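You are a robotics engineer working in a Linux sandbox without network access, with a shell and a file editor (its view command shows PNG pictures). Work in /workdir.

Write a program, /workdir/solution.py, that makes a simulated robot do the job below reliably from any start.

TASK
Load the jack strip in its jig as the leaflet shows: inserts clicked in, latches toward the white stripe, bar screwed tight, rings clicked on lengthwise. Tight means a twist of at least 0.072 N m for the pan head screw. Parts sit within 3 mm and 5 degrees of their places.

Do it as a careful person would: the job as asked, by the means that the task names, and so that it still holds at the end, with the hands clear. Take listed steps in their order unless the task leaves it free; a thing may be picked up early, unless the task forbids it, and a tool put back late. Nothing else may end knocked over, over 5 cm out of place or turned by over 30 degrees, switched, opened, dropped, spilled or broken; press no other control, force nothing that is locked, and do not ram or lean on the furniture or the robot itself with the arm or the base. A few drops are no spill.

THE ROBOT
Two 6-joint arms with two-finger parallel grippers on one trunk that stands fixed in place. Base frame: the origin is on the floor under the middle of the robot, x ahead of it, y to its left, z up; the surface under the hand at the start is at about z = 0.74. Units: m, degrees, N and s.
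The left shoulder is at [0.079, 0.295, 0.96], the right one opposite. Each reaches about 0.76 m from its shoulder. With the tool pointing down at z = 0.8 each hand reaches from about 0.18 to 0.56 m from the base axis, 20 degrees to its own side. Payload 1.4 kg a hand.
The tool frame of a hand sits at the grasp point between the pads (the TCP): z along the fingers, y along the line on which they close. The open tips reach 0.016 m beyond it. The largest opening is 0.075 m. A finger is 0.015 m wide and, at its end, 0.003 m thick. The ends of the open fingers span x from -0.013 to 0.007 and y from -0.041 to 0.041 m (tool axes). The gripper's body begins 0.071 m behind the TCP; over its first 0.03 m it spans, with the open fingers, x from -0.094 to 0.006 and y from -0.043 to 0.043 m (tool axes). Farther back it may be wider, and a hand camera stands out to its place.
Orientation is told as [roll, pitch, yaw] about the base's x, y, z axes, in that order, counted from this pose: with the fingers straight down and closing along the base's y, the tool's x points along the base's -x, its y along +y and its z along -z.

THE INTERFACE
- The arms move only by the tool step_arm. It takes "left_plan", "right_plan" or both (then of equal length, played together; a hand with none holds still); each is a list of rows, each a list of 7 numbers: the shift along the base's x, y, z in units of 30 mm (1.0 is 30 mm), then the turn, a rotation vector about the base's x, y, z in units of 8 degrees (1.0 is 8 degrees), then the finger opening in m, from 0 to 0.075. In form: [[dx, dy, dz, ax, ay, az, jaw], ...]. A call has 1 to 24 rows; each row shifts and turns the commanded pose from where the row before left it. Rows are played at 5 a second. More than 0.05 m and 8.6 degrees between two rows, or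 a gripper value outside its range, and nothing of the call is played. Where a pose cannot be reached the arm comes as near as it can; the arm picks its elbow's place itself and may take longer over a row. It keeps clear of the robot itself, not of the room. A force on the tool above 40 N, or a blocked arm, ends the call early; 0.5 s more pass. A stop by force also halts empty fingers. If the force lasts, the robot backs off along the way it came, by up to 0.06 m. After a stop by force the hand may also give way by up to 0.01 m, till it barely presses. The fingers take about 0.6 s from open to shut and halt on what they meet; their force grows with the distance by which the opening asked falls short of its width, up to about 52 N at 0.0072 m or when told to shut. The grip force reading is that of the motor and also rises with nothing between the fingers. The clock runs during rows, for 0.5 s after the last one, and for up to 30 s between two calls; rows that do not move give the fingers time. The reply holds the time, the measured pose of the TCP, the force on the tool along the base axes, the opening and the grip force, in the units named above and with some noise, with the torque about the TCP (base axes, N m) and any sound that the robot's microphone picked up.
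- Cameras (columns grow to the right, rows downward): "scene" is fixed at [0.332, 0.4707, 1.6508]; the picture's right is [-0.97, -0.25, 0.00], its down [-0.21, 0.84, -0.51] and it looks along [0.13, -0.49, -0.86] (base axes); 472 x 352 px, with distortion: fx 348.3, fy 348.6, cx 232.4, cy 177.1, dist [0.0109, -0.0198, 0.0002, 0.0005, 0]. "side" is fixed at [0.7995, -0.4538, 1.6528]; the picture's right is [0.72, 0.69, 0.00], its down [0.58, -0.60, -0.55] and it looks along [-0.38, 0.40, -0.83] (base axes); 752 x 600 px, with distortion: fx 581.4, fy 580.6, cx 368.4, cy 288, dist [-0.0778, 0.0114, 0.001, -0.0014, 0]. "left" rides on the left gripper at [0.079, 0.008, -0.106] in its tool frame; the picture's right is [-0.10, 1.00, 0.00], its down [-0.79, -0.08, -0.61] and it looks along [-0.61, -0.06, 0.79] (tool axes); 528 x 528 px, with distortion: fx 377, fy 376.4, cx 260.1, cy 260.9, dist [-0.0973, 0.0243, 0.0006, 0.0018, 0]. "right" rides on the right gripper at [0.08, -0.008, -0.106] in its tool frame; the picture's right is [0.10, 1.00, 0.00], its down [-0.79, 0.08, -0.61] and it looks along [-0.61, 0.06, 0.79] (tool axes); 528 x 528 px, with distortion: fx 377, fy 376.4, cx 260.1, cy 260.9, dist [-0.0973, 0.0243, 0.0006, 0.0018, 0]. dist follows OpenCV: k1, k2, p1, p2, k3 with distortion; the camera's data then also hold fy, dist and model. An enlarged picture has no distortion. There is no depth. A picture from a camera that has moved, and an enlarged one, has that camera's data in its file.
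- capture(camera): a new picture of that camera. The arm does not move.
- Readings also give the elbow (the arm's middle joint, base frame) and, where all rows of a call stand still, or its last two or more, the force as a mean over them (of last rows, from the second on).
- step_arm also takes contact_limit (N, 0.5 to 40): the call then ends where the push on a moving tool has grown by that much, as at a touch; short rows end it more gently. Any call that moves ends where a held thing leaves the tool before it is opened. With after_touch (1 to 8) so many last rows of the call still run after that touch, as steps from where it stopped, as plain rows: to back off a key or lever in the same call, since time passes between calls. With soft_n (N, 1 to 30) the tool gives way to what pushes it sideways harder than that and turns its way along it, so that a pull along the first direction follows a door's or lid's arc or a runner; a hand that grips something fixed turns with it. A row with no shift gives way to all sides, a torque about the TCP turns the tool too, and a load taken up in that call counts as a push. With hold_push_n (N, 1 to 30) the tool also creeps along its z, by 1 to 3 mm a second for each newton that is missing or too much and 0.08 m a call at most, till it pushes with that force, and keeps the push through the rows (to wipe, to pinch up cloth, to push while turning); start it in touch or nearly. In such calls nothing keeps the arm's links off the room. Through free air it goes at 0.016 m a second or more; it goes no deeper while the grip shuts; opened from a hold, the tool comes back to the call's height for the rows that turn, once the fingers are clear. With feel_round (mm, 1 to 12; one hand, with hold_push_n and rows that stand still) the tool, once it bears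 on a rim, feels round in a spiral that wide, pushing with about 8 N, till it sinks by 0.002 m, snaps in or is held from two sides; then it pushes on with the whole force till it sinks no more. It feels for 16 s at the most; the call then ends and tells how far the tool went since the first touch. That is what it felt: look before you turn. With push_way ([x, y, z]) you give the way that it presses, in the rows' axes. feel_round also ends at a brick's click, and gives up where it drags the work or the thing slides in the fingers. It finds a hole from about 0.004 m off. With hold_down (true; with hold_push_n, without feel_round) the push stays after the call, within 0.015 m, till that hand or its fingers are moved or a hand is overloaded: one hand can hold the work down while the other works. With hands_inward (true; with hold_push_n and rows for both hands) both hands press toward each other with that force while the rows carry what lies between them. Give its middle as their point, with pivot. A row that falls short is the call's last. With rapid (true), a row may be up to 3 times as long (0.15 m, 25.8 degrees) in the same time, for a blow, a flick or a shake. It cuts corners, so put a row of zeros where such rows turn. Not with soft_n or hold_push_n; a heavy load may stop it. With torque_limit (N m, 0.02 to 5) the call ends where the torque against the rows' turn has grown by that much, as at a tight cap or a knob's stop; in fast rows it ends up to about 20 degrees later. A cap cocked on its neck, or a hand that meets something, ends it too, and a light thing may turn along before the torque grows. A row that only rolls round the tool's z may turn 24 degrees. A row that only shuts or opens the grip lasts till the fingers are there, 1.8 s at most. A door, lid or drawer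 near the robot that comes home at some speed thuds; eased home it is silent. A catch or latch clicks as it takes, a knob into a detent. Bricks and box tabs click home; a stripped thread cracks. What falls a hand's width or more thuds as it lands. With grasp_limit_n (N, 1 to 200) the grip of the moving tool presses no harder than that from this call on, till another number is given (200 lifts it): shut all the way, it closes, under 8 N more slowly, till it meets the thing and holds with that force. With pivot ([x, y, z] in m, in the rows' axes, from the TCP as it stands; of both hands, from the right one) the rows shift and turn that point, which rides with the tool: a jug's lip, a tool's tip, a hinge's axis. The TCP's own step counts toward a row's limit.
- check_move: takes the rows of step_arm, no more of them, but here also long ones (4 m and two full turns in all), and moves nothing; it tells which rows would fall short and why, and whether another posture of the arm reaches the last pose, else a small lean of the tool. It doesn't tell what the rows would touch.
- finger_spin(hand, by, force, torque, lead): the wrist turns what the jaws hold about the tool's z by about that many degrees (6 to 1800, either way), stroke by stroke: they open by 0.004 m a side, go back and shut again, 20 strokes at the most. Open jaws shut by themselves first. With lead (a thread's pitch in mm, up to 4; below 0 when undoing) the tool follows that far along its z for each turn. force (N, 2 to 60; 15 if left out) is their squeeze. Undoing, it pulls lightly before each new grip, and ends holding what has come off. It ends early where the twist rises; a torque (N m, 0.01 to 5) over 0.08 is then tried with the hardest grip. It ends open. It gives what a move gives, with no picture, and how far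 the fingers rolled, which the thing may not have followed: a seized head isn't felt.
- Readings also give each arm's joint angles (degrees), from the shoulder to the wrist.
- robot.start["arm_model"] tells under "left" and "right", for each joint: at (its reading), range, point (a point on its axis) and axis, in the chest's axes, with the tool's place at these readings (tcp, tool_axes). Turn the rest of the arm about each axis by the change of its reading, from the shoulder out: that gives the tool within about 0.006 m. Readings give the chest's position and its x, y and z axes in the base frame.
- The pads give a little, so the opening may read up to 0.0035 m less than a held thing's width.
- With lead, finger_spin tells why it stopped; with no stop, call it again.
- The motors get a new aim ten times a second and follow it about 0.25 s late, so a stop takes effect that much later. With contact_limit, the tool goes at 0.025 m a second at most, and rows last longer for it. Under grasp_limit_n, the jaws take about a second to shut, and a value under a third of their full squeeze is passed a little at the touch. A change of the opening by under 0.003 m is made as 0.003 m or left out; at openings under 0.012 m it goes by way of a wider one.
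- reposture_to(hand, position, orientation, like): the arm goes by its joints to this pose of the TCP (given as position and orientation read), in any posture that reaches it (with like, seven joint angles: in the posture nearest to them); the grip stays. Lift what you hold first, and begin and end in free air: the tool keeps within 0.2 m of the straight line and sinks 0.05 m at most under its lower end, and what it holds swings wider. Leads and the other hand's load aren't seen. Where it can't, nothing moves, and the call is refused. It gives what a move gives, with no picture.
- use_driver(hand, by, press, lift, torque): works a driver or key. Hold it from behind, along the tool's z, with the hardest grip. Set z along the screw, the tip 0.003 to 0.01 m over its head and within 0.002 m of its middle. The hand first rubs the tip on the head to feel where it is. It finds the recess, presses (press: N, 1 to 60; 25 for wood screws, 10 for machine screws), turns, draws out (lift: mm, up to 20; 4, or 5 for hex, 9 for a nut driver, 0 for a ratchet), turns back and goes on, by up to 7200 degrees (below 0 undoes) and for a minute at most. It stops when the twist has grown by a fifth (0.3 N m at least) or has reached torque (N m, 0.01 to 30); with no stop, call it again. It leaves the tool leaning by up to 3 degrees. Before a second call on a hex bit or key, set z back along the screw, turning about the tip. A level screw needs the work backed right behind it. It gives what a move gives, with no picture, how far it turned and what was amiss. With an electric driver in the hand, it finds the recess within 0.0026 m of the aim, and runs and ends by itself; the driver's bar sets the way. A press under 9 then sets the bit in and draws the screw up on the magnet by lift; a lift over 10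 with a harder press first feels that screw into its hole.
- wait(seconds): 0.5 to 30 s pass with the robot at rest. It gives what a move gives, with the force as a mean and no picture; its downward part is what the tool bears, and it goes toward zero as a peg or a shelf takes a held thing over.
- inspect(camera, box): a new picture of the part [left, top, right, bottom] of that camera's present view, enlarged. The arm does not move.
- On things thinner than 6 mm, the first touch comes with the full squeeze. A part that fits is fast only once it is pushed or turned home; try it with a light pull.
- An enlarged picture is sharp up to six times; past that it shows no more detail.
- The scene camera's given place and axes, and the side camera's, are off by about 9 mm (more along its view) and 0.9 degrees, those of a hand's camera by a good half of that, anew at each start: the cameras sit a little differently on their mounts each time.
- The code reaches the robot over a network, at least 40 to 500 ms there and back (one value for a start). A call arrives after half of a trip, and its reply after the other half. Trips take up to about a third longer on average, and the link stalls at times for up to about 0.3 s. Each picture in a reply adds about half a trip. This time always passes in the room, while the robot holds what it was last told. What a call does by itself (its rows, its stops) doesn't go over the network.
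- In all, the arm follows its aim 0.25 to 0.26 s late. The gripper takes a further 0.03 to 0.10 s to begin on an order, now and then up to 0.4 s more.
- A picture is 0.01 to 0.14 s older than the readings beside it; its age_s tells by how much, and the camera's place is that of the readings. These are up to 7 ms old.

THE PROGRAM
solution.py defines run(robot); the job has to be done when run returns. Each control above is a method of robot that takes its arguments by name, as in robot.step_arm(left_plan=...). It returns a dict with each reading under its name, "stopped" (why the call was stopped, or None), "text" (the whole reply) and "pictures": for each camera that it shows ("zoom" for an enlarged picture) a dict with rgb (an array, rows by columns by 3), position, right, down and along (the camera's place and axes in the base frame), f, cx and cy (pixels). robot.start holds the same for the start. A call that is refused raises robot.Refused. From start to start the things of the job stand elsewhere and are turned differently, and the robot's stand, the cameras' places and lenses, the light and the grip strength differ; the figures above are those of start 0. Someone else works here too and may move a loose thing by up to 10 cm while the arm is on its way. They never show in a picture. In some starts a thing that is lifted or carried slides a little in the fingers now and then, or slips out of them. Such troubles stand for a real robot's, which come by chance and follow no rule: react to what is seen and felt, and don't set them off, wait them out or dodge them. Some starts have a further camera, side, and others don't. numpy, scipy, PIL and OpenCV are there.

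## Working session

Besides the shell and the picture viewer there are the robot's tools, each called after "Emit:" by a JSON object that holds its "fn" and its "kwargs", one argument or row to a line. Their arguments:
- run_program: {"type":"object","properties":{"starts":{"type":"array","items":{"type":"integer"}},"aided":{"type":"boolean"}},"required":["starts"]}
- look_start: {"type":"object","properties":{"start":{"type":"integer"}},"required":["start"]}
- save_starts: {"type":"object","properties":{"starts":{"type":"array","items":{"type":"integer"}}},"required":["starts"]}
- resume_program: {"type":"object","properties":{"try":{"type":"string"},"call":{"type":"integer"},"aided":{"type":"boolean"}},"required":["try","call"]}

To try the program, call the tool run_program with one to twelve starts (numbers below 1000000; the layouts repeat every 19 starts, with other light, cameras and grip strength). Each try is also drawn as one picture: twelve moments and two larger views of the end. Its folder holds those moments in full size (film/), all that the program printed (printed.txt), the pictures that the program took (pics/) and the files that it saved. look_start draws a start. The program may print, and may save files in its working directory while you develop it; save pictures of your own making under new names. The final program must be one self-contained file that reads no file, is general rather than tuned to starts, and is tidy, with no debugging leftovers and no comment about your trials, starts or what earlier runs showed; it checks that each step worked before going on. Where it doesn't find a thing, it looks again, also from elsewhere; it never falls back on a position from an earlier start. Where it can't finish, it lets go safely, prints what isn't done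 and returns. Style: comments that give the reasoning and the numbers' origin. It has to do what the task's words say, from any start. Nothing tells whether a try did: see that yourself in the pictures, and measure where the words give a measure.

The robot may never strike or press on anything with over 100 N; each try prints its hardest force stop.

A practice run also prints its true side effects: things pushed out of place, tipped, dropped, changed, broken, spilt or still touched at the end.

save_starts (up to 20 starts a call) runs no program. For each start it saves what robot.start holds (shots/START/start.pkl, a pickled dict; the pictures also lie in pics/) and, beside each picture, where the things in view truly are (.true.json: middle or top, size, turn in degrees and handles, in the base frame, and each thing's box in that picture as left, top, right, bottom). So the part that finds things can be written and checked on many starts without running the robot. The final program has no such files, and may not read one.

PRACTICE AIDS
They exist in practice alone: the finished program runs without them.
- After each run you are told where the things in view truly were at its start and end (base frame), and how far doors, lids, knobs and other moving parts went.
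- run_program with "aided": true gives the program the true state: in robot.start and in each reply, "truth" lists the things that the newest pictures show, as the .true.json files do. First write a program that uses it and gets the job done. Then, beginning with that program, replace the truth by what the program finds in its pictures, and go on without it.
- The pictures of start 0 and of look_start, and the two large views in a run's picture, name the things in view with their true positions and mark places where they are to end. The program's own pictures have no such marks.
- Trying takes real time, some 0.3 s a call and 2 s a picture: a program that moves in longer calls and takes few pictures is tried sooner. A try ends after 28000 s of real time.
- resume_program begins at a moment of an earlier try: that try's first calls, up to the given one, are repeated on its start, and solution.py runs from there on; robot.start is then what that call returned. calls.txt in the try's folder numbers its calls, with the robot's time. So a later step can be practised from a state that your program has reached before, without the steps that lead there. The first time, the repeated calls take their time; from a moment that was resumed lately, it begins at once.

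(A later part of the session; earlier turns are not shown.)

```bash
cd /workdir && cat src/85_hands.py
```

```text
# ---------------------------------------------------------------------------
# Handling: picking up, lining up, setting down
# ---------------------------------------------------------------------------

PAD_GIVE = 4.2 * MM  # the opening reads up to 3.5 mm less than a held thing's width
IN_HOLE = spread((0.4, 0.4, 1), (8, 8, 1))   # how loose a screw stands in a hole


def along_axes(frame, deviations):
    """The covariance for standard deviations along and about a frame's axes."""
    axes = np.kron(np.eye(2), frame[:3, :3])
    return axes @ np.diag(deviations ** 2) @ axes.T


def pieces_of(things, origin):
    """The pieces of several things, as seen from one frame."""
    return [Piece(carry(inverse(origin) @ frame, piece.points) / MM, PAINTS[piece.paint])
            for shape, frame in things for piece in shape.pieces]


def settled(picture, thing, guess, loose, others):
    """The best of several fits that start along the line on which a picture tells the least."""
    way = guess[:3, 1] if thing.kind == "bar" else unit(guess[:3, 3] - picture.eye)
    return max((Fit(picture, thing.shape, shift(*step * MM * way) @ guess, loose, others, (12, 6, 3))
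                for step in (-4, -2, 0, 2, 4)), key=lambda fit: fit.score)


def leaning(picture, thing, guess, degrees, loose, others):
    """The best fit of a thing that may lean any way by some degrees and be 4 mm off."""
    steps = np.radians(np.linspace(-degrees, degrees, 5))
    guesses = [guess @ pose(turn([about_x, about_y, 0])) for about_x in steps for about_y in steps]
    return best_fit(picture, thing.shape, guesses, picture.span(guess[:3, 3], 4 * MM), loose, others, tries=5)


def between_pads(picture, thing, tool, hold, others):
    """The likeliest fit of a thing that was last known to be held so."""
    guess, round_ = tool @ hold, thing.kind == "screw"
    loose = along_axes(tool, spread((2, 0.7, 2), 6 if round_ else (2, 4, 2)))
    if thing.kind == "bar":   # the flat pads tell the roll of so thin a thing better than pictures do
        loose = along_axes(guess, spread((0.7, 2, 2), (4, 0.05, 2)))
    slid = slide(picture, thing.shape, guess, picture.span(guess[:3, 3], 8 * MM), others)[0]
    fits = [settled(picture, thing, start, loose, others) for start in (guess, slid)]
    if max(fit.score for fit in fits) < 0.55 and thing.kind != "bar":
        fits.append(leaning(picture, thing, guess, 14, loose, others))
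    # Flat faces seldom swivel, and a false swivel of 14 degrees can gain 0.1 by hiding faint edges.
    per_radian = 0.1 if round_ else 0.5
    return max(fits, key=lambda fit: fit.score - per_radian * np.linalg.norm(gap(fit.frame, guess)[3:]))


class Hands(Bench):
    # --- close looks

    def close_up(self, arm, thing, extra):
        if self.held:
            self.check_grip(self.busy)
            self.held.frame = self.busy.tool @ self.hold
        picture = arm.look(thing.middle, thing.shape.size + extra)
        if arm is self.watcher:
            picture.blinds.append((make_hand(self.busy.opening), self.busy.tool))
        return picture

    def tie(self, arm, thing, extra=0.06):
        """Ties the arm to the strip by a picture of what is round a thing. Returns that picture."""
        picture, shape = self.close_up(arm, thing, extra), self.strip.shape
        # The strip's play in its jig looks like a roll of a degree or more, so the calibration's roll is kept.
        others, loose = self.others(self.strip), spread(3, (0.3, 0.02, 0.3))
        fit = Fit(picture, shape, np.eye(4), loose, others, (24, 10, 4))
        if fit.score < CLEAR:
            wider = best_fit(picture, shape, [np.eye(4)], picture.span(thing.middle, 8 * MM), loose, others)
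            fit = max(fit, wider, key=lambda fit: fit.score)
        # The long edges match anywhere along the strip, so the short ones get their chance further on.
        fit = max([fit] + [Fit(picture, shape, np.eye(4), loose, others, start=fit.frame @ shift(y=along * MM))
                           for along in (-7, -3, 3, 7)],
                  key=lambda fit: fit.score - 3 * abs(fit.frame[1, 3]))
        noted('tie', picture, 'strip', fit.frame, fit.score, others, moved=str(gap(fit.frame @ thing.frame, thing.frame)[:3] * 1e3))  #DEV
        if fit.score > FAINT:
            arm.anchor(fit.frame)
            picture.camera = inverse(fit.frame) @ picture.camera
            picture.blinds = [(shape, inverse(fit.frame) @ frame) for shape, frame in picture.blinds]
            numbered(arm, DEV['pics'][picture.number]['data'], picture)  #DEV
        return picture

    def spot_holder(self, arm, holder):
        """Measures a holder and what stands in it as one: together they tell their distance much better."""
        group = [thing for thing in self.things if holder in (thing, thing.base)]
        whole = copy.copy(holder)
        whole.shape = Shape(pieces_of(group, holder.frame))
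        picture, others = self.close_up(arm, holder, 0.01), self.others(*group)
        guesses = [shift(*step * MM * unit(holder.middle - picture.eye)) @ holder.frame for step in range(-12, 13, 6)]
        fit = best_fit(picture, whole.shape, guesses, picture.span(holder.middle, 12 * MM), at_rest(6, 3), others)
        fit = settled(picture, whole, fit.frame, at_rest(4, 3), others)
        noted('holder', picture, holder.kind, fit.frame, fit.score, others, moved=str(gap(fit.frame, holder.frame) * U))  #DEV
        if convincing(fit, holder):
            change = fit.frame @ inverse(holder.frame)
            for thing in group:
                thing.frame = change @ thing.frame

    def spot(self, arm, thing):
        """Measures anew a thing that should be near where it is known to be. Tells whether it is."""
        others = self.others(thing)
        if thing.base not in (None, self.strip):
            self.spot_holder(arm, thing.base)
        picture = self.tie(arm, thing) if thing.base is self.strip else None
        if picture is None or thing.kind == "screw":
            picture = self.close_up(arm, thing, 0.01 if thing.base else min(2 * thing.shape.size, 0.06))
        if thing.kind == "bar":
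            fit = settled(picture, thing, thing.frame, spread((3, 3, 1), (1, 1, 1)), others)
        elif thing.kind == "screw" and thing.base:
            fit = leaning(picture, thing, thing.frame, 12, IN_HOLE, others)
        elif thing.base:
            fit = Fit(picture, thing.shape, thing.frame, spread(0.7, 2), others, (16, 8, 4))
        else:
            loose = at_rest(4, 10, thing.askew)
            fit = best_fit(picture, thing.shape, [thing.frame], picture.span(thing.middle, 15 * MM), loose, others)
            fit = settled(picture, thing, fit.frame, loose, others)
        noted('spot', picture, thing.kind, fit.frame, fit.score, self.others(thing), moved=str(gap(fit.frame, thing.frame) * U))  #DEV
        if convincing(fit, thing):
            thing.frame = fit.frame
            self.check_latch(picture, thing)
        return convincing(fit, thing)

    def spot_bar(self, arm, bar):
        """Only a view of both ends tells where the bar's middle is."""
        self.vantage(arm, bar.middle, 0.26, (heading(bar.frame) + 90) % 180 - 90)
        picture = self.close_up(arm, bar, 0.06)
        guesses = [bar.frame @ shift(y=along * MM) for along in (-20, -10, 0, 10, 20)]
        fit = best_fit(picture, bar.shape, guesses, 20, at_rest(4, 3), self.others(bar), tries=5)
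        noted('bar', picture, 'bar', fit.frame, fit.score, self.others(bar), moved=str(gap(fit.frame, bar.frame) * U))  #DEV
        if convincing(fit, bar):
            bar.frame = fit.frame

    def see_held(self, arm, picture=None):
        """Measures how the thing sits in the fingers, where it may slide or swivel. Tells whether it was seen."""
        thing, others = self.held, self.others(self.held)
        if picture is None or thing.kind == "screw":
            picture = self.close_up(arm, thing, 0.02)
        tool = picture.camera @ inverse(arm.mount)
        fit = between_pads(picture, thing, tool, self.hold, others)
        noted('held', picture, thing.kind, fit.frame, fit.score, others, moved=str(gap(inverse(tool) @ fit.frame, self.hold) * U), at=str((inverse(tool) @ fit.frame)[:3, 3] * 1e3))  #DEV
        # The grip shows that it is there, so a faint fit will do if it lies where it was expected.
        if convincing(fit, thing) or np.linalg.norm(gap(fit.frame, tool @ self.hold)[:3]) < 10 * MM * fit.score:
            hold = inverse(tool) @ fit.frame
            if thing.kind == "screw":   # a turn about its own axis means nothing
                hold = hold @ spin(Z, np.degrees(gap(self.hold, hold)[3:] @ hold[:3, 2]))
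            self.hold = hold
        return convincing(fit, thing)

    def see_knocked(self, arm):
        """Like see_held, for a thing that a knock may have swung far round between the pads."""
        if self.see_held(arm) or self.held.kind == "bar":
            return
        thing, picture, pads = self.held, self.close_up(arm, self.held, 0.04), shift(z=10 * MM)
        guesses = [arm.tool @ pads @ spin(Y, angle) @ inverse(pads) @ self.hold for angle in range(-90, 91, 10)]
        fit = best_fit(picture, thing.shape, guesses, picture.span(thing.middle, 8 * MM),
                       along_axes(arm.tool, spread((3, 0.7, 3), (2, 8, 2))), self.others(thing), tries=6)
        noted('knocked', picture, thing.kind, fit.frame, fit.score, self.others(thing), moved=str(gap(inverse(arm.tool) @ fit.frame, self.hold) * U))  #DEV
        if fit.score > GOOD:
            self.hold = inverse(arm.tool) @ fit.frame

    def side_view(self, thing):
        """A hand's own camera looks along the bar and the rings, and so tells their place along the strip
        only to 3 mm. This is their fit in a picture by the other hand, which sees them from the side."""
        picture = self.tie(self.watch(thing.middle), thing, max(0.2 - thing.shape.size, 0.02))
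        loose = along_axes(spin(Z, yaw_of(self.busy.tool)), spread((3, 0.15, 2), (0.05, 2, 0.2)))
        fit = max((Fit(picture, thing.shape, thing.frame, loose, self.others(thing), (12, 6, 3),
                       shift(y=along * MM) @ thing.frame) for along in (-6, -3, 0, 3, 6)), key=lambda fit: fit.score)
        noted('side', picture, thing.kind, fit.frame, fit.score, self.others(thing), moved=str(gap(fit.frame, thing.frame) * U))  #DEV
        return fit

    # --- picking up

    def read_latch(self, arm, insert):
        """The latch shows best from the insert's sides."""
        for side in (0, 180):
            self.vantage(arm, insert.middle, 0.17, (heading(insert.frame) + side + 270) % 360 - 180)
            self.spot(arm, insert)

    def hover(self, thing, route):
        """Brings the best hand over a thing and measures it from there. Returns the arm, the grip and its width."""
        for attempt in range(4):   # a close look may change the best grip
            cost, arm, tool, width = route.taking(thing.frame)
            log('take', thing.kind, cost, arm.side, width * 1e3, Rotation.from_matrix(tool[:3, :3] @ FINGERS_DOWN).as_euler('xyz', degrees=True).round())  #DEV
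            if np.isinf(cost):
                raise Trouble("no hand can get a grip on it")
            grip = inverse(thing.frame) @ tool
            if thing.kind == "bar":
                self.spot_bar(arm, thing)
                tool = thing.frame @ grip
            self.travel(arm, shift(z=HOVER) @ tool, jaw=width + 2 * ROOMY)
            if not self.spot(arm, thing):
                self.lose(thing, "it is no longer where it was seen")
            if thing.kind in INSERT_TOPS and thing.sure < 1.5 and not attempt:   # a clear look gives 3 to 5
                self.read_latch(arm, thing)
            elif np.linalg.norm(gap(thing.frame @ grip, tool)[3:]) < 0.3 and arm.reaches([thing.frame @ grip], 0):
                return arm, grip, width
        raise Trouble("it can't be made out well enough")

    def pick(self, thing, route):
        """Takes a thing and lifts it."""
        arm, grip, width = self.hover(thing, route)
        tool = thing.frame @ grip
        arm.move(shift(z=10 * MM) @ tool, pace=10)
        arm.correct(tool, pace=5)
        arm.settle(tool, (1.5, 0.8, 1.0) if thing.base else (2.0, 2.0, 1.5))
        if thing.kind == "screw" and thing.base:
            tool = self.centre_on_head(arm, thing, tool)
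        log('at grip', gap(arm.tool, tool) * U)  #DEV
        if np.linalg.norm(gap(arm.tool, tool)[:3]) > 5 * MM:
            raise Trouble("something is in the fingers' way")
        self.pinch(arm, width)
        log('gripped', gap(arm.tool, tool) * U)  #DEV
        if not width - PAD_GIVE < arm.opening < width + 2 * MM:
            raise Trouble("the grip missed it")
        thing.base = None
        self.held, self.width = thing, width
        self.hold = self.squeezed(inverse(arm.tool) @ thing.frame, inverse(grip))
        arm.move(shift(z=HOVER) @ tool, pace=6)
        self.see_held(arm)

    def centre_on_head(self, arm, screw, tool):
        """Jaws that shut 1 mm off its middle tip a screw by 7 degrees, and the joints' play is more than that."""
        for _ in range(3):
            picture = self.close_up(arm, screw, 0.01)
            fit = leaning(picture, screw, screw.frame, 12, IN_HOLE, self.others(screw))
            noted('head', picture, 'screw', fit.frame, fit.score, self.others(screw), at=str(carry(inverse(arm.tool) @ fit.frame, HEAD_MIDDLE) * 1e3), goal=str(carry(inverse(tool) @ fit.frame, HEAD_MIDDLE) * 1e3))  #DEV
            if convincing(fit, screw):
                tool = tool @ shift(y=carry(inverse(tool) @ fit.frame, HEAD_MIDDLE)[1])
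            if abs(carry(inverse(tool), arm.tool[:3, 3])[1]) < 0.4 * MM:
                break
            arm.settle(tool, (1.5, 0.4, 1.0))
        return tool

    def check_grip(self, arm):
        if self.held and arm.opening < self.width - PAD_GIVE:
            self.held.frame = arm.tool @ self.hold
            self.lose(self.held, "it slipped out of the fingers")

    def lose(self, thing, why):
        self.things.remove(thing)
        self.held, self.lost = None, thing
        raise Trouble(why)

    @staticmethod
    def pinch(arm, width):
        """Shuts the jaws on a width; on a small round thing more gently, by aiming only 5 mm inside it."""
        arm.grip(width - 5 * MM if width < 10 * MM else 0, rest=3)

    @staticmethod
    def squeezed(hold, planned):
        """The pads centre a thing and turn it flat between them; the rest of its offset stays."""
        return stepped(planned, gap(hold, planned) * (1, 0, 1, 0, 1, 0))

    # --- putting down

    def miss(self, arm, goal, in_view=False):
        """How far the held thing is from a frame over the strip. Where it is in view, its hold is measured anew."""
        picture = self.tie(arm, self.held)
        if in_view:
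            self.see_held(arm, picture)
        if self.held.kind in ("bar", "ring"):
            self.held.frame = arm.tool @ self.hold
            fit = self.side_view(self.held)
            if fit.score > FAINT:
                arm.anchor(shift(*gap(self.held.frame, fit.frame)[:3]))
                self.hold = inverse(arm.tool) @ fit.frame
        log('miss', gap(arm.tool @ self.hold, goal) * U)  #DEV
        return gap(arm.tool @ self.hold, goal)

    def line_up(self, arm, goal, within, in_view):
        """Brings the held thing to a frame over the strip."""
        for _ in range(6):
            if (abs(self.miss(arm, goal, in_view)) < within).all():
                break
            arm.correct(goal @ inverse(self.hold), pace=8)

    def offer(self, arm, target, depth):
        """Holds the thing just over a place on the strip that it enters depth deep."""
        points = np.vstack([hand_cloud(arm, arm.opening), carry(self.hold, self.held.shape.cloud(3 * MM))])
        # The first look is from where even an error of 7 mm would touch nothing.
        high = max(6 * MM - self.ground().room([target @ inverse(self.hold)], points, [7])[0, 0], depth + 10 * MM)
        degrees = {"screw": 2.5, "bar": (0.6, 1.5, 0.4)}.get(self.held.kind, 0.8)
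        arm.clicked = False
        self.travel(arm, shift(z=high) @ target @ inverse(self.hold))
        self.line_up(arm, shift(z=high) @ target, spread((1.2, 1.2, 3), degrees), True)
        arm.rise(depth + 4 * MM - high, pace=5)
        self.line_up(arm, shift(z=depth + 4 * MM) @ target, spread((0.8, 0.8, 2), degrees),
                     self.held.kind not in INSERT_TOPS)   # this low, a post or a neighbour hides an insert

    def land(self, arm, target, depth):
        """Lowers the held thing onto its hole; aiming 5 mm below the rim presses with about 7 N. Returns the miss."""
        for _ in range(3):
            arm.rise(depth - 5 * MM - gap(arm.tool @ self.hold, target)[2], pace=2)
            miss = self.miss(arm, target)
            log('over', miss * U)  #DEV
            if miss[2] < depth + 0.8 * MM or arm.clicked:
                return miss
            if miss[2] > depth + 5 * MM:
                break
            # It can't rest above the rim. So the pictures erred where they tell the least: along the line of sight.
            frame = arm.tool @ self.hold
            sight = frame[:3, 3] - carry(arm.tool, arm.mount[:3, 3])
            self.hold = inverse(arm.tool) @ shift(*sight * (depth - miss[2]) / sight[2]) @ frame
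            arm.rise(miss[2] - depth + 9 * MM, pace=3)
            self.line_up(arm, shift(z=depth + 4 * MM) @ target, spread((0.8, 0.8, 2), 2.5), False)
        raise Trouble("it landed on something")

    def lower(self, arm, target, depth, entered):
        """Lowers the held thing, and works it toward its hole till the miss passes a test. Tells whether it did."""
        miss, nudges = self.land(arm, target, depth), 0
        for _ in range(7):
            if arm.clicked or entered(miss) or nudges == 3:
                break
            way = -miss * (1, 1, 0, 0, 0, 1)
            # Beyond its hole's chamfer, friction holds a thing better than the soft arm can drag it: it has to hop.
            if not nudges and abs(miss[:2]).max() > 0.9 * MM and miss[2] > depth - 0.7 * MM:
                log('HOP')  #DEV
                aim, up = stepped(arm.aim, damped(way)), shift(z=gap(arm.tool, arm.aim)[2] + 7 * MM)
                arm.play(arm.postures([up @ arm.aim, up @ aim, aim])[0], pace=2.5)
            else:
                arm.move(shift(z=-1.5 * MM) @ stepped(arm.aim, way), pace=1)
                nudges += 1
            miss = self.miss(arm, target)
            log('over', miss * U)  #DEV
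        return arm.clicked or entered(miss)

    def set_down(self, arm, target):
        tool = target @ inverse(self.hold)
        self.travel(arm, shift(z=15 * MM) @ tool)
        arm.correct(shift(z=5 * MM) @ tool, pace=10)
        arm.correct(shift(z=-4 * MM) @ tool, pace=3)   # the soft arm presses with about 1.4 N for each millimetre
        self.let_go(arm, ROOMY)

    def let_go(self, arm, spare):
        """Opens the jaws and lifts them clear."""
        if self.held:
            self.held.frame = arm.tool @ self.hold
        self.held = None
        tool = arm.tool
        arm.grip(arm.opening + MM + 2 * spare, rest=2)
        self.back_off(arm, tool)

    @staticmethod
    def back_off(arm, tool):
        arm.correct(shift(z=4 * MM) @ tool, pace=4)
        arm.correct(shift(z=HOVER) @ tool, pace=8)
        arm.reset_aim()
```

```bash
cd /workdir && cat src/70_bench.py
```

```text
# ---------------------------------------------------------------------------
# The bench: getting about, calibrating and finding things
# ---------------------------------------------------------------------------

FAINT, GOOD, CLEAR = 0.35, 0.42, 0.55    # right fits score 0.5 to 0.8, wrong ones mostly under 0.35


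def convincing(fit, thing):
    """A shiny screw mirrors what is round it, which wipes out part of its outline."""
    return fit.score > (0.33 if thing.kind == "screw" else GOOD)


def at_rest(mm, degrees, askew=False):
    """How loose a thing at rest is: it may be shifted and turned, but lying flat it has a known tilt."""
    return spread(mm, 10) if askew else spread(mm, (0.6, 0.6, degrees))


def resting(kind):
    """The frames in which a thing can rest with its middle over the origin, the usual one first."""
    turns = [np.eye(4), spin(X, 90), spin(X, -90), spin(Y, 90), spin(Y, -90), spin(X, 180)]
    turns = {"bar": [np.eye(4), spin(Y, 90), spin(Y, 180)], "ring": turns[1::2],
             "screw": [spin(X, 79), spin(X, 180)]}.get(kind, turns)   # a screw lies on its head's rim and its tip
    frames = []
    for frame in turns[:1 if kind in HOLDERS else None]:
        corners = carry(frame, SHAPES[kind].points)
        middle = (corners.min(0) + corners.max(0)) / 2
        frames.append(shift(-middle[0], -middle[1], TABLE - corners[:, 2].min()) @ frame)
    return frames


def dropped(ground, shape, turns, eye, point):
    """For each turn, the frame of a shape as low on the line from an eye through a point as the ground allows."""
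    line = eye + np.outer((TABLE + np.arange(0, 0.1, MM) - eye[2]) / (point - eye)[2], point - eye)
    moves, cloud, frames = np.array([shift(*place) for place in line]), shape.cloud(4 * MM), []
    for frame in turns:
        along = moves @ pose(frame[:3, :3]) @ shift(*-shape.middle)
        frames.append(along[(ground.room(along, cloud, [0])[0] > -MM / 2).argmax()])
    return frames


def eased(first, second, degrees):
    """Postures from one to another, on average so many degrees apart, that start and end slowly."""
    count = int(np.degrees(abs(second - first).max()) / degrees) + 2
    return first + np.outer(1 - np.cos(np.linspace(0, np.pi, count + 1)[1:]), second - first) / 2


def side_on(arm, point):
    """The tool's frame in which the camera sees a point from the arm's side, with the fingers 0.25 m from it."""
    sight = carry(arm.mount, 0.4 * unit(np.array([0, -0.12, 1])))
    return shift(*point) @ facing(-50 * arm.outward, -25) @ shift(*-sight)


class Bench:
    def __init__(self, robot):
        self.arms = [Arm(robot, side) for side in ("left", "right")]
        self.mishaps = (Trouble, robot.Refused)
        self.strip = Thing("strip", np.eye(4))
        self.things = [self.strip]
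        self.clutter = None       # cells of the ground that hold something unknown, or were never seen
        self.table_colour = {}
        self.swings = itertools.cycle((0, 30, -30))   # each sweep looks from other sides than the last
        self.busy = None          # the arm that is over the bench; the other one waits at its side
        self.watcher = None       # the other arm, while it has come out to look on
        self.held = None          # the thing in the busy hand
        self.lost = None          # a thing that was not where it should be
        self.hold, self.width = None, None   # its frame in the tool's, and its width between the pads

    def others(self, *things):
        return [thing for thing in self.things if thing not in things]

    def ground(self, *without):
        return Ground(self.others(self.held, *without), self.clutter)

    # --- getting about

    def go(self, arm, goal=None, jaw=None):
        """Up, across by the joints (a straight line could leave the arm's reach), and down to a frame.
        With no frame, to the arm's waiting place at its side."""
        arm.anchor()
        if goal is None:
            goal = arm.stand @ shift(0.22, 0.45 * arm.outward, 0.95) @ facing(30 * arm.outward, 0)
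        points, ground = hand_cloud(arm, arm.opening, arm.opening if jaw is None else jaw), self.ground()
        laden = self.held and arm is self.busy
        if laden:
            points = np.vstack([points, carry(self.hold, self.held.shape.cloud(5 * MM))])
        corners = np.array([arm.aim, arm.aim, goal, goal])
        for height in corners[:, 2, 3].min() + np.arange(0, 0.2, 0.01):
            corners[1:3, 2, 3] = np.maximum(corners[1:3, 2, 3], height)
            postures = arm.postures(corners)[0]
            if ground.room(arm.placed(eased(*postures[1:3], 1)), points, [10]).min() > 20 * MM:
                break
        log('travel', arm.side, 'height', height * 1e3)  #DEV
        # The soft arm swings a centimetre off its way when it is fast, so it pauses at corners and comes down slowly.
        way = np.vstack([[*eased(first, second, degrees), second]
                         for first, second, degrees in zip(postures, postures[1:], (2.5, 5, 1))])
        if not arm.play(way, jaw=jaw, pace=30 if laden else 40):
            raise Trouble(f"the {arm.side} arm was stopped on its way")

    def travel(self, arm, goal=None, jaw=None):
        """Makes an arm the busy one, with the other out of its way, and takes it to a frame."""
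        if self.watcher:
            self.go(self.watcher)
            self.watcher = None
        if self.busy not in (None, arm):
            self.go(self.busy)
        self.busy = arm
        self.go(arm, goal, jaw)

    def park(self, arm):
        self.travel(arm)
        self.busy = None

    def watch(self, point):
        """Brings the idle hand's camera to bear on a point. Returns that arm."""
        if not self.watcher:
            self.watcher = self.arms[self.busy is self.arms[0]]
            self.go(self.watcher, side_on(self.watcher, point), WIDE_OPEN)
        return self.watcher

    def vantage(self, arm, point, distance, yaw=None):
        """Goes where the camera sees a point from above, in the half of its view that the fingers leave free."""
        choices = list(itertools.product(range(-120, 121, 15), range(-40, 11, 10)))
        sight = carry(arm.mount, distance * unit(np.array([0, -0.33, 1])))
        frames = [shift(*point) @ pose(arm.stand[:3, :3]) @ facing(*choice) @ shift(*-sight) for choice in choices]
        slack = arm.postures(frames)[1]
        yaws, tilts = np.transpose(choices)
        costs = abs(tilts) + (0.1 * abs(yaws) if yaw is None else abs(yaws - yaw)) + 1000 * (slack < 6)
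        if costs.min() > 1000:
            return False
        self.travel(arm, frames[costs.argmin()])
        return True

    # --- calibrating

    def calibrate(self):
        for arm in self.arms:
            self.park(arm)
        for arm in self.arms:
            self.find_fingers(arm)
            self.find_strip(arm)
            # Turning the hand far both ways tells the wrist's errors from the camera's.
            for yaw, along, distance in ((-90, 0.02, 0.22), (-40, 0.0, 0.3), (30, 0.09, 0.22), (100, 0.06, 0.24)):
                point = along * arm.outward * Y
                if self.vantage(arm, point, distance, yaw * arm.outward):
                    self.sight_strip(arm, arm.look(point, 0.24), [np.eye(4)])
            if len(arm.sightings) < 3:
                raise Trouble(f"the {arm.side} camera can't make out the strip")

    def find_fingers(self, arm):
        """The fingers show how the camera sits on the hand. They stand out best against bare table."""
        for x, y in ((0.3, 0.5), (0.3, 0.1), (0.45, 0.55)):
            self.travel(arm, arm.stand @ shift(x, y * arm.outward, 0.88) @ facing(0, 10), jaw=WIDE_OPEN)
            picture, tool = arm.look(arm.tool[:3, 3], 0.16, past_fingers=False), arm.tool
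            guesses = [shift(*depth * MM * unit(tool[:3, 3] - picture.eye)) @ tool for depth in (-12, -6, 0, 6, 12)]
            fit = best_fit(picture, SHAPES["fingers"], guesses, 60, spread(6, 0.4))
            noted('fingers', picture, 'fingers', fit.frame, fit.score)  #DEV
            if fit.score > GOOD:
                return arm.learn_fingers(picture, fit)
        raise Trouble(f"the {arm.side} camera can't make out its fingers")

    def find_strip(self, arm):
        """The jig is the one big wooden thing on the bench."""
        for x, y in ((0.5, 0.0), (0.38, 0.0), (0.6, 0.0), (0.5, 0.2), (0.5, -0.1)):
            if not self.vantage(arm, carry(arm.stand, (x, y * arm.outward, TABLE_IN_BASE)), 0.38, 0):
                continue
            picture = arm.look()
            self.table_colour[arm] = np.median(picture.rgb[~silhouette(picture, picture.blinds, 10)], axis=0)
            wood = paint_masks(picture, self.table_colour[arm])["wood"]
            for middle, length, _, bearing in blobs(picture, wood, -15 * MM):
                guesses = [shift(*middle[:2]) @ spin(Z, bearing + side) for side in (90, -90)]
                if length > 200 and self.sight_strip(arm, arm.look(middle, 0.32), guesses):
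                    return
        raise Trouble("the strip is nowhere to be seen")

    def sight_strip(self, arm, picture, guesses):
        shape, loose = self.strip.shape, spread(20, 5)
        fit = best_fit(picture, shape, guesses, 40, loose)
        # A fit that is off by one port or by half a turn still looks fair, so those rivals get their chance.
        rivals = [fit.frame @ spin(Z, yaw) @ shift(y=ports * PITCH * MM)
                  for yaw in ((0,) if arm.sightings else (0, 180)) for ports in (-1, 0, 1)]
        fit = max((Fit(picture, shape, rival, loose, reaches=(12, 6, 3)) for rival in rivals),
                  key=lambda fit: fit.score)
        noted('sight', picture, 'strip', fit.frame, fit.score)  #DEV
        if fit.score > 0.5:
            arm.learn_strip(picture, fit)
        return fit.score > 0.5

    # --- finding things

    def missing(self, kind):
        if kind in HOLDERS:
            return self.missing(HOLDERS[kind][0]) and all(thing.kind != kind for thing in self.things)
        return sum(thing.kind == kind for thing in self.things) < COUNTS[kind]

    def sweep(self):
        """Takes each camera over its half of the bench, from the front and from the sides. Yields the arm."""
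        stations = [(x, 0.24, 0) for x in (0.32, 0.47, 0.62)] + [(0.47, 0.06, 90), (0.5, 0.4, 90), (0.5, 0.24, -90)]
        swing = next(self.swings)
        for arm in sorted(self.arms, key=lambda arm: arm is not self.busy):
            for x, y, yaw in stations:
                point = carry(arm.stand, (x, y * arm.outward, TABLE_IN_BASE))
                if self.vantage(arm, point, 0.36, (yaw + swing) * arm.outward):
                    yield arm

    def circle(self, point):
        """Takes the nearer camera round a point. Yields the arm."""
        arm = self.arms[int(point[1] < 0)]
        for yaw in (0, 105, -75):
            if self.vantage(arm, point * (1, 1, 0), 0.28, yaw * arm.outward):
                yield arm

    def survey(self):
        """Finds anew all that is not on the strip, and maps what else stands about."""
        self.things = [thing for thing in self.things if self.strip in (thing, thing.base)]
        views = []
        for arm in self.sweep():
            picture = arm.look()
            log('scan p%d' % picture.number)  #DEV
            for kind in ("blue", "red", "green", "yellow", *HOLDERS, "bar", "white"):   # the plainest colours first
                for patch in self.patches(arm, picture, kind, PAINTS):
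                    if self.missing(kind):
                        self.identify(arm, arm.look(patch[0], SHAPES[kind].size + 0.07), kind, patch, False)
            views.append((picture, paint_masks(picture, self.table_colour[arm])["table"]))
        self.map_clutter(views)

    def search(self, kind, stations):
        """Looks for a thing that has strayed. It may lie any way round, and on top of other things."""
        shape = SHAPES[kind]
        alike = (shape.paint, "unknown", *ALIKE.get(shape.paint, ()))
        for arm in stations:
            for middle, _, _ in self.patches(arm, arm.look(), kind, alike)[:4]:
                self.vantage(arm, middle, 0.18 + shape.size / 2, yaw_of(arm.tool))
                picture = arm.look(middle, shape.size + 0.09)
                for patch in self.patches(arm, picture, kind, alike)[:2]:
                    if self.identify(arm, picture, kind, patch, True):
                        return True
        return False

    def patches(self, arm, picture, kind, paints):
        """The blobs of a kind's colour that these paints on known things don't account for, the likeliest first."""
        shape, found = SHAPES[kind], []
        margin = int(picture.span(picture.places(picture.size / 2, TABLE), 2 * MM)) + 2
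        known = silhouette(picture, self.things + picture.blinds, margin, paints)
        fresh = paint_masks(picture, self.table_colour[arm])[shape.paint] & ~known
        # A small thing may be seen end-on or across its diagonal; of a long one, an end may be hidden.
        shortest, longest = np.multiply((0.4, 1.9) if shape.size < 0.05 else (0.5, 1.2), shape.size / MM)
        for middle, length, width, bearing in blobs(picture, fresh, TABLE + 10 * MM):
            ahead = carry(inverse(arm.stand), middle)[0]
            if shortest < length < longest and np.linalg.norm(middle - picture.eye) < 0.47 and 0.2 < ahead < 0.76:
                found.append((-width, (middle, length, bearing)))
        return [patch for _, patch in sorted(found, key=lambda pair: pair[0])]

    def identify(self, arm, picture, kind, patch, fallen):
        """Tries a kind's shape on a patch: in its usual pose, then in the others, and if fallen, in any at all."""
        (middle, length, bearing), shape = patch, SHAPES[kind]
        rests, ground = resting(kind), Ground(self.things if fallen else [])
        yaws, middles = range(0, 360, 15), [middle]
        if shape.size > 0.05:   # a long patch tells the bearing, but may be cut short at either end
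            spare = (shape.pieces[0].radius if kind in HOLDERS else shape.size / 2) - length / 2 * MM
            yaws, middles = [bearing + 90], [middle + carry(spin(Z, bearing), side * spare * X) for side in (-1, 0, 1)]
        families = [[spin(Z, yaw) @ rest for rest in some for yaw in yaws] for some in (rests[:1], rests[1:]) if some]
        if fallen and shape.size < 0.05:
            families.append([pose(matrix) for matrix in Rotation.random(900, random_state=0).as_matrix()])
        choices = []
        for rank, turns in enumerate(families):
            guesses = [guess for point in middles for guess in dropped(ground, shape, turns, picture.eye, point)]
            loose = at_rest(5, 15, rank == 2)
            fit = best_fit(picture, shape, guesses, picture.span(middle, 12 * MM), loose, self.things, 3 + 3 * rank)
            choices.append((fit.score - 0.05 * rank, rank, fit))   # the more poses are tried, the luckier the best
            # Steel stands out so little that the bar never fits clearly.
            if fit.score > (GOOD if kind == "bar" else CLEAR) or (fit.score < GOOD and not fallen):
                break
        _, rank, fit = max(choices, key=lambda choice: choice[0])
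        thing = self.adopt(arm, picture, kind, fit, GOOD + 0.03 * rank)
        if thing:
            thing.askew = rank == 2
        if thing and kind in HOLDERS:
            self.read_holder(arm, picture, thing)
        return thing

    def read_holder(self, arm, picture, holder):
        """A holder has two holes, 50 mm apart. The two kinds look alike but for what stands in them."""
        kind, depth = HOLDERS[holder.kind]
        for guess in (holder.frame @ shift(0, y * MM, -depth * MM) for y in (-25, 25)):
            fit = best_fit(picture, SHAPES[kind], [guess, guess @ spin(Z, 90)], picture.span(guess[:3, 3], 4 * MM),
                           at_rest(1, 10), self.things)
            thing = self.missing(kind) and self.adopt(arm, picture, kind, fit, GOOD)
            if thing:
                thing.base = holder
        if self.things[-1] is holder:
            self.things.pop()

    def adopt(self, arm, picture, kind, fit, least):
        """Adds a thing to those known if it fits the picture well enough in shape and in colour."""
        thing = Thing(kind, fit.frame)
        pixels = np.argwhere(silhouette(picture, [thing], 0))[::7]
        rays = picture.rays(pixels[:, ::-1])
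        own, rest = (cast_all(things, picture.eye, rays)[0] for things in ([thing], self.things + picture.blinds))
        painted = paint_masks(picture, self.table_colour[arm])[thing.shape.paint][tuple(pixels[own < rest].T)].sum()
        noted('adopt', picture, kind, fit.frame, fit.score, self.things, share=painted / (len(pixels) + 1))  #DEV
        twice = any(np.linalg.norm(other.middle - thing.middle) < 0.45 * thing.shape.size
                    for other in self.things if other.kind == kind)
        if fit.score > least and painted > 0.3 * len(pixels) and not twice:
            self.things.append(thing)
            self.check_latch(picture, thing)
            return thing

    def check_latch(self, picture, thing):
        """An insert's two ends differ only by the latch and two cut corners: weigh those edges."""
        if thing.kind not in INSERT_TOPS:
            return
        totals = []
        for frame in (thing.frame, thing.frame @ spin(Z, 180)):
            outline = Outline(picture, thing.shape, frame, self.others(thing), spacing=3)
            offsets, evidence = outline.profiles(picture, 4)
            support = (evidence * np.exp(-0.5 * (offsets / 1.5) ** 2)).max(1)
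            totals.append((support - np.where(outline.border, 0.25, 0.08)).sum() / len(support) * 100)
        thing.sure += totals[0] - totals[1]
        noted('latch', picture, thing.kind, thing.frame, totals[0] - totals[1], self.others(thing))  #DEV
        if thing.sure < 0:
            thing.frame, thing.sure = thing.frame @ spin(Z, 180), -thing.sure

    def map_clutter(self, views):
        """A spot is free if, from anywhere, the table or a known thing shows behind a point 12 mm above it."""
        cells = np.moveaxis(np.indices(Ground.CELLS), 0, -1)[::2, ::2] * MM + Ground.CORNER
        points = np.dstack([cells, np.full(cells.shape[:2], TABLE + 12 * MM)])
        free = np.zeros(cells.shape[:2], bool)
        for picture, table in views:
            clear = (table | silhouette(picture, self.things, 5)) & ~silhouette(picture, picture.blinds, 5)
            pixels = picture.pixels(points)
            inside = picture.holds(pixels)
            free[inside] |= clear[tuple(pixels[inside].round().astype(int).T[::-1])]
        clutter = cv2.morphologyEx((~free).astype(np.uint8), cv2.MORPH_OPEN, np.ones((3, 3)))
        self.clutter = np.kron(clutter, np.ones((2, 2))) > 0
        cv2.imwrite('ground.png', ((self.ground().heights[::-1, ::-1] - TABLE) * 4000 + 30).clip(0, 255).astype(np.uint8))  #DEV
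```

```bash
cd /workdir && cat src/50_arm.py dev/lo.py dev/rp.py ed.py
```

```text
# ---------------------------------------------------------------------------
# The arms. The world's frame is the strip's: each arm learns from pictures of
# the strip where it stands and how far its readings are off.
# ---------------------------------------------------------------------------

TABLE = -28 * MM                # the jig holds the plate this far above the table
TABLE_IN_BASE = 0.74            # from the robot's description
JOINTS = [0, 1, 3, 4, 5, 6]     # the third of the seven angles belongs to no joint
ROW_UNITS = spread(30, 8)
LAG = spread((9, 9, 13), 2)     # a tool that trails its aim by more is held up by something


class Trouble(Exception):
    """A step did not work."""


def squared(frame):
    """A frame whose axes were given with few digits, made square again."""
    return pose(turn(turn_vector(frame[:3, :3])), frame[:3, 3])


def camera_frame(data):
    return squared(pose(np.array([data["right"], data["down"], data["along"]]).T, data["position"]))


def damped(step):
    """Joints that stick and slip make small steps twice as long, so the first 2 mm and 0.6 degrees count half."""
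    return step - np.clip(step, -spread(2, 0.6), spread(2, 0.6)) / 2


class Chain:
    """An arm's joints as the robot describes them. Works on stacks of postures and frames."""

    def __init__(self, start, side):
        model = start["arm_model"][side]
        chest = pose(np.array(start["chest axes"]).T, start["chest position"])
        self.zero = np.radians(model["at"])[JOINTS]
        self.limits = np.radians(model["range"])[JOINTS].T
        self.limits[0, 2] = np.radians(29)   # with a straighter elbow the arm shakes by a centimetre
        self.tool = squared(chest @ pose(np.array(model["tool_axes"]).T, model["tcp"]))
        self.points = carry(chest, model["point"])[JOINTS]
        self.axes = unit(np.array(model["axis"])[JOINTS] @ chest[:3, :3].T)
        self.twists = np.zeros((6, 4, 4))
        self.twists[:, :3, :3] = np.cross(np.eye(3), self.axes[:, None])
        self.twists[:, :3, 3] = np.cross(self.points, self.axes)

    def forward(self, angles):
        """The tool's frames and their Jacobians."""
        frames, axes, points = np.tile(np.eye(4), (len(angles), 1, 1)), [], []
        for twist, axis, point, angle in zip(self.twists, self.axes, self.points, (angles - self.zero).T):
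            axes.append(frames[:, :3, :3] @ axis)
            points.append(frames[:, :3, :3] @ point + frames[:, :3, 3])
            angle = angle[:, None, None]
            frames = frames @ (np.eye(4) + np.sin(angle) * twist + (1 - np.cos(angle)) * (twist @ twist))
        frames = frames @ self.tool
        columns = np.concatenate([np.cross(axes, frames[:, :3, 3] - np.array(points)), axes], -1)
        return frames, np.moveaxis(columns, 0, -1)

    def solve(self, goals, limits):
        """The postures within limits that come nearest to the goals, and whether they reach them."""
        angles = np.tile(np.radians([0.0, 30, 80, 60, 90, 0]), (len(goals), 1))   # hand down, elbow up
        scale = np.array([1, 1, 1, 0.2, 0.2, 0.2])   # a radian counts as the hand's length
        open_ = np.arange(len(goals))
        for _ in range(24):
            if not len(open_):
                break
            now = angles[open_]
            frames, jacobians = self.forward(now)
            misses = (gap(goals[open_], frames) * scale)[..., None]
            slopes = np.swapaxes(jacobians, 1, 2) * scale
            # Damping that grows with the miss keeps the search calm where a goal is out of reach.
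            damping = (1e-5 + 0.05 * (misses ** 2).sum(1, keepdims=True)) * np.eye(6)
            for _ in range(2):   # the second time without the joints that would pass their limits
                steps = np.linalg.solve(slopes @ np.swapaxes(slopes, 1, 2) + damping, slopes @ misses)[..., 0]
                slopes *= np.where(steps > 0, now < limits[1], now > limits[0])[..., None]
            steps *= np.minimum(1, 0.5 / (np.abs(steps).max(1, keepdims=True) + 1e-12))
            angles[open_] = np.clip(now + steps, *limits)
            open_ = open_[np.linalg.norm(misses, axis=(1, 2)) > 0.03 * MM]
        return angles, ~np.isin(np.arange(len(goals)), open_)


class Arm:
    # What is unknown about an arm, with spreads that add up to the errors in the robot's description:
    # the strip's pose in the base frame, the zeros of the joints, and the camera's seat on the hand.
    DOUBTS = np.r_[spread((1000, 1000, 10), (0.4, 0.4, 1000)),
                   np.radians([0.5, 0.5, 0.5, 4, 2, 3]), spread(5, 0.4)]

    def __init__(self, robot, side):
        self.robot, self.side = robot, side
        self.outward = 1 if side == "left" else -1
        self.chain = Chain(robot.start, side)
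        self._note(robot.start)
        self.command, self.jaw = self.reading, WIDE_OPEN
        self.clicked = False
        self.lens = robot.start["pictures"][side]
        self.given_mount = inverse(self.reading) @ camera_frame(self.lens)
        self.sightings, self.finger_sighting = [], None
        self.expected = np.r_[0, 0, TABLE_IN_BASE - TABLE, np.zeros(15)]
        self._assume(self.expected)

    # --- where the hand truly is

    def _assume(self, errors):
        self.errors = errors
        self.stand = inverse(stepped(pose(turn(errors[5] * Z)), np.r_[errors[:5], 0]))
        self.offsets = errors[6:12]
        self.mount = stepped(self.given_mount, errors[12:])

    def _angles(self, read_frame):
        return self.chain.solve(read_frame[None], self.chain.limits + [[-0.3], [0.3]])[0][0]   # soft joints overshoot

    def placed(self, angles):
        """The true tool frames for postures as the motors read them."""
        return self.stand @ self.chain.forward(angles + self.offsets)[0]

    def postures(self, frames):
        """Motor angles for true tool frames, and the degrees left to the nearest limit (below 0: no way)."""
        angles, reached = self.chain.solve(inverse(self.stand) @ np.array(frames), self.chain.limits + self.offsets)
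        angles = angles - self.offsets
        slack = np.minimum(angles - self.chain.limits[0], self.chain.limits[1] - angles).min(1)
        return angles, np.where(reached, np.degrees(slack), -90)

    def reaches(self, frames, slack):
        return (self.postures(frames)[1] > slack).all()

    @property
    def tool(self):
        return self.placed(self._angles(self.reading)[None])[0]

    @property
    def aim(self):
        """Where the tool would be if the soft joints followed their command exactly."""
        return self.placed(self._angles(self.command)[None])[0]

    def anchor(self, error=None):
        """Takes out an error that a picture has shown at this posture; with none, goes back to the calibration."""
        if error is None:
            self._assume(self.errors)
        else:
            self.stand = inverse(error) @ self.stand

    def learn_fingers(self, picture, fit):
        self.finger_sighting = inverse(picture.camera) @ fit.frame
        self._calibrate()

    def learn_strip(self, picture, fit):
        # Play in the joints leaves about 0.7 mm and 0.13 degrees that no calibration explains.
        covariance = np.linalg.inv(fit.weight + np.eye(6)) + np.diag(spread(0.7, 0.13) ** 2)
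        self.sightings.append((self._angles(self.reading), inverse(picture.camera) @ fit.frame,
                               np.linalg.inv(np.linalg.cholesky(covariance))))
        if len(self.sightings) == 1:
            strip = inverse(self.stand) @ fit.frame
            self.errors = np.r_[strip[:3, 3], 0, 0, np.arctan2(strip[1, 0], strip[0, 0]), self.errors[6:]]
        self._calibrate()

    def _calibrate(self):
        def misses(errors):
            self._assume(errors)
            parts = [(errors - self.expected) / self.DOUBTS]
            if self.finger_sighting is not None:   # the fingers are fitted to about 0.3 mm
                parts.append((self.mount @ self.finger_sighting)[:3, 3] / (0.3 * MM))
            if self.sightings:
                angles, strips, scales = map(np.array, zip(*self.sightings))
                parts.append(scales @ gap(self.placed(angles) @ self.mount @ strips, np.eye(4))[..., None])
            return np.concatenate([part.ravel() for part in parts])

        self._assume(least_squares(misses, self.errors, loss="soft_l1", f_scale=2, max_nfev=40).x)
        log('calib', self.side, len(self.sightings), self.errors[:6] * U, np.degrees(self.offsets), self.errors[12:] * U, 'worst', np.abs(misses(self.errors)).max().round(1))  #DEV

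    # --- moving

    def _note(self, reply):
        rotation = Rotation.from_euler("xyz", reply[f"{self.side}_orientation"], degrees=True).as_matrix()
        self.reading = pose(rotation @ FINGERS_DOWN, reply[f"{self.side}_position"])
        self.opening = reply[f"{self.side}_opening"]
        self.force = np.array(reply[f"{self.side}_contact_force"])
        self.reply = reply

    def play(self, angles, jaw=None, pace=40, rest=0, **options):
        """Moves through postures, at most pace mm a row. Tells whether it got to the end."""
        self.jaw = self.jaw if jaw is None else float(np.clip(jaw, 0, WIDE_OPEN))
        rows, angles = [], np.clip(angles, *self.chain.limits)
        # A stretched arm swings its elbow far for a short step, and then shakes: a degree counts as 5 mm.
        swings = np.degrees(abs(np.diff(angles, axis=0, prepend=[self._angles(self.command)]))[:, :3].max(1))
        for frame, swing in zip(self.chain.forward(angles)[0], swings):
            step = gap(frame, self.command)
            length = max(np.linalg.norm(step[:3]) / MM, 5 * swing)
            count = int(max(length / pace, np.linalg.norm(step[3:] / ROW_UNITS[3:]))) + 1
            rows += [[*(step / count / ROW_UNITS).tolist(), self.jaw]] * count
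            self.command = frame
        rows += [[0.0] * 6 + [self.jaw]] * rest
        for first in range(0, len(rows), 24):
            self._note(self.robot.step_arm(**{f"{self.side}_plan": rows[first:first + 24]}, **options))
            self.clicked |= "snap" in self.reply["text"]
            trace(self, len(rows), options)  #DEV
            if self.reply["stopped"] or "out of reach" in self.reply["text"]:
                self.command = self.reading   # a call that ends early leaves the command where the tool is
                return False
        return True

    def move(self, frame, **options):
        """Aims the tool at a true frame, along a straight line."""
        return self.play(self.postures([frame])[0], **options)

    def correct(self, frame, **options):
        """Changes the aim by what the tool lacks to a frame."""
        aim = stepped(self.aim, damped(gap(frame, self.tool)))
        return self.move(stepped(frame, np.clip(gap(aim, frame), -LAG, LAG)), **options)

    def settle(self, frame, within, tries=6):
        """Corrects till the tool is within so many millimetres of a frame, along its own axes."""
        for _ in range(tries):
            if (abs(carry(inverse(frame), self.tool[:3, 3])) < np.multiply(within, MM)).all():
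                break
            self.correct(frame, pace=5)

    def rise(self, height, **options):
        return self.move(shift(z=height) @ self.aim, **options)

    def feel_in(self, force):
        """Feels round for a hole below and pushes home. The robot then leaves its command where the
        tool has got to, or, if it found nothing, 5 mm lower."""
        unfinished = self.move(self.aim, rest=10, hold_push_n=force, push_way=[0, 0, -1], feel_round=3)
        self.command = shift(z=-5 * MM * unfinished) @ self.reading

    def reset_aim(self):
        """Rows only add to the robot's command; this sets it. For use in free air."""
        position, orientation, like = (self.reply[f"{self.side}_{name}"]
                                       for name in ("position", "orientation", "joint angles"))
        self._note(self.reply)
        with contextlib.suppress(self.robot.Refused):   # at the very end of its reach the old command has to do
            reply = self.robot.reposture_to(hand=self.side, position=position, orientation=orientation, like=like)
            self.command = self.reading
            self._note(reply)
            trace(self, 0, 'reset')  #DEV

    def grip(self, jaw, **options):
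        return self.move(self.aim, jaw=jaw, **options)

    # --- looking

    def look(self, point=None, width=None, past_fingers=True):
        """A picture about width metres wide at a point, or of the whole view."""
        box = [0, 0, *(np.array(self.lens["rgb"].shape[1::-1]) - 1)]
        if point is not None:
            seen = carry(inverse(self.tool @ self.mount), point)
            flat = seen[:2] / seen[2]
            flat *= 1 + self.lens["dist"][0] * min(flat @ flat, 1)
            half = np.clip(width / seen[2] * self.lens["f"], box[2] / 6, box[2]) / 2   # sharp up to six times
            middle = np.clip(flat * self.lens["f"] + (self.lens["cx"], self.lens["cy"]), half, np.array(box[2:]) - half)
            box = [*(middle - half), *(middle + half)]
        data = self.robot.inspect(camera=self.side, box=[int(round(edge)) for edge in box])["pictures"]["zoom"]
        self.reading = camera_frame(data) @ inverse(self.given_mount)   # the arm may have crept since
        tool = self.tool
        blinds = [(make_hand(self.opening), tool)] if past_fingers else []
        return numbered(self, data, Picture(data, tool @ self.mount, blinds))  #DEV
        return Picture(data, tool @ self.mount, blinds)


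from w import *
def lodged(picture, screw, others):
    hole = shift(0, np.sign(screw.frame[1, 3]) * POST * MM, SEATED - MM)
    guesses = [hole @ spin(Z, yaw) @ spin(Y, degrees) for degrees in (22, 36, 55) for yaw in range(0, 360, 20)]
    return best_fit(picture, screw.shape, guesses, 12, spread(0.4, 8), others, tries=6)
for name,step in (('028_start59',9),('028_start65',1),('021_start52',2),('028_start62',4)):
    R=Run(name);F=[f for f in R.fits if f['tag']=='spot' and f['kind']=='screw' and abs(abs(f['frame'][1,3])-.112)<.01 and abs(f['frame'][0,3])<.01]
    if name[-2:]=='59': F=[f for f in F if f['pic']>490];F=F[:3]+F[3::step]
    else: F=F[::step][:9]
    for f in F:
        t=Thing('screw',f['frame']);t0=time.time();fit=lodged(R.pic(f['pic']),t,[(SHAPES[a],b) for a,b in f['others']])
        print(name[-2:],f['pic'],'old %.2f lean %2.0f'%(f['score'],lean(f['frame'])),'new %.2f lean %2.0f to %4.0f'%(fit.score,lean(fit.frame),np.degrees(np.arctan2(fit.frame[1,2],fit.frame[0,2]))),(fit.frame[:3,3]*1e3).round(1))
print(time.time()-t0)
from w import *
# a Job whose arms are calibrated as in a recorded run, with the strip loaded up to some step
class Replay:
    Refused=RuntimeError
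    def __init__(s,R): s.R=R;s.start=R.D['start'];s.i=0
    def __getattr__(s,name):
        def call(**k):
            n,_,r=s.R.D['calls'][s.i];s.i+=1;assert n==name,(n,name,s.i)
            if n=='inspect': r=dict(r,pictures=dict(zoom=dict(r['pictures']['zoom'],rgb=s.R.rgb(s.i))))
            return r
        return call
def job(name,upto):
    R=Run(name);J=Job(Replay(R));cache='/tmp/cal_%s.pkl'%name
    if os.path.exists(cache):
        for a,e in zip(J.arms,pickle.load(open(cache,'rb'))): a._assume(e)
    else: J.calibrate();pickle.dump([a.errors for a in J.arms],open(cache,'wb'))
    for s in leaflet()[:upto]:
        t=Thing(s.kind,s.seat);t.base=J.strip;J.things.append(t)
    for kind in HOLDERS:
        f=[f for f in R.fits if f['tag']=='holder' and f['kind']==kind]
        if f:
            h=Thing(kind,f[0]['frame']);J.things.append(h)
            for y in (-25,25):
                t=Thing(HOLDERS[kind][0],h.frame@shift(0,y*MM,-HOLDERS[kind][1]*MM));t.base=h;J.things.append(t)
    return R,J
def tilt(tool): return Rotation.from_matrix(tool[:3,:3]@FINGERS_DOWN).as_euler('xyz',degrees=True).round()[1:]
if __name__=='__main__':
  for name,k in (('028_start59',12),('028_start61',12),('028_start63',13),('028_start66',13)):
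    R,J=job(name,k);s=leaflet()[k];T=[t for t in J.things if t.kind==s.kind and t.base is not J.strip];T.sort(key=lambda t:t.frame[1,3])
    if k==12: J.things.remove(T.pop())
    t=T[-1];g=J.ground(t);G=GRIPS[s.kind];arm=J.arms[k==13]
    c,tools=G.costs(arm,g,[s.seat],SNUG);c2,t2=G.costs(arm,g,[t.frame],ROOMY);tot=2*c[0]+c2[0]+G.dislikes;print(name,s.name)
    for i in np.argsort(tot)[:6]: print('  tot %.1f seat %.1f take %.1f dis %d'%(tot[i],c[0,i],c2[0,i],G.dislikes[i]),tilt(tools[0,i]),[np.degrees(arm.postures([shift(z=z)@tools[0,i]])[0][0]).round() for z in (0,HOVER)])
  print(np.degrees(arm.chain.limits))
def sub(f,a,b,n=1):
    import glob
    f=glob.glob('/workdir/src/%s*'%f)[0] if len(f)<4 else f
    s=open(f).read();assert a in s,('missing',a);assert n!=1 or s.count(a)==1,('multiple',a);open(f,'w').write(s.replace(a,b))
def between(f,a,b,new):
    import glob
    f=glob.glob('/workdir/src/%s*'%f)[0]
    s=open(f).read();i=s.index(a);j=s.index(b,i+1) if b else len(s);open(f,'w').write(s[:i]+new+s[j:])
```

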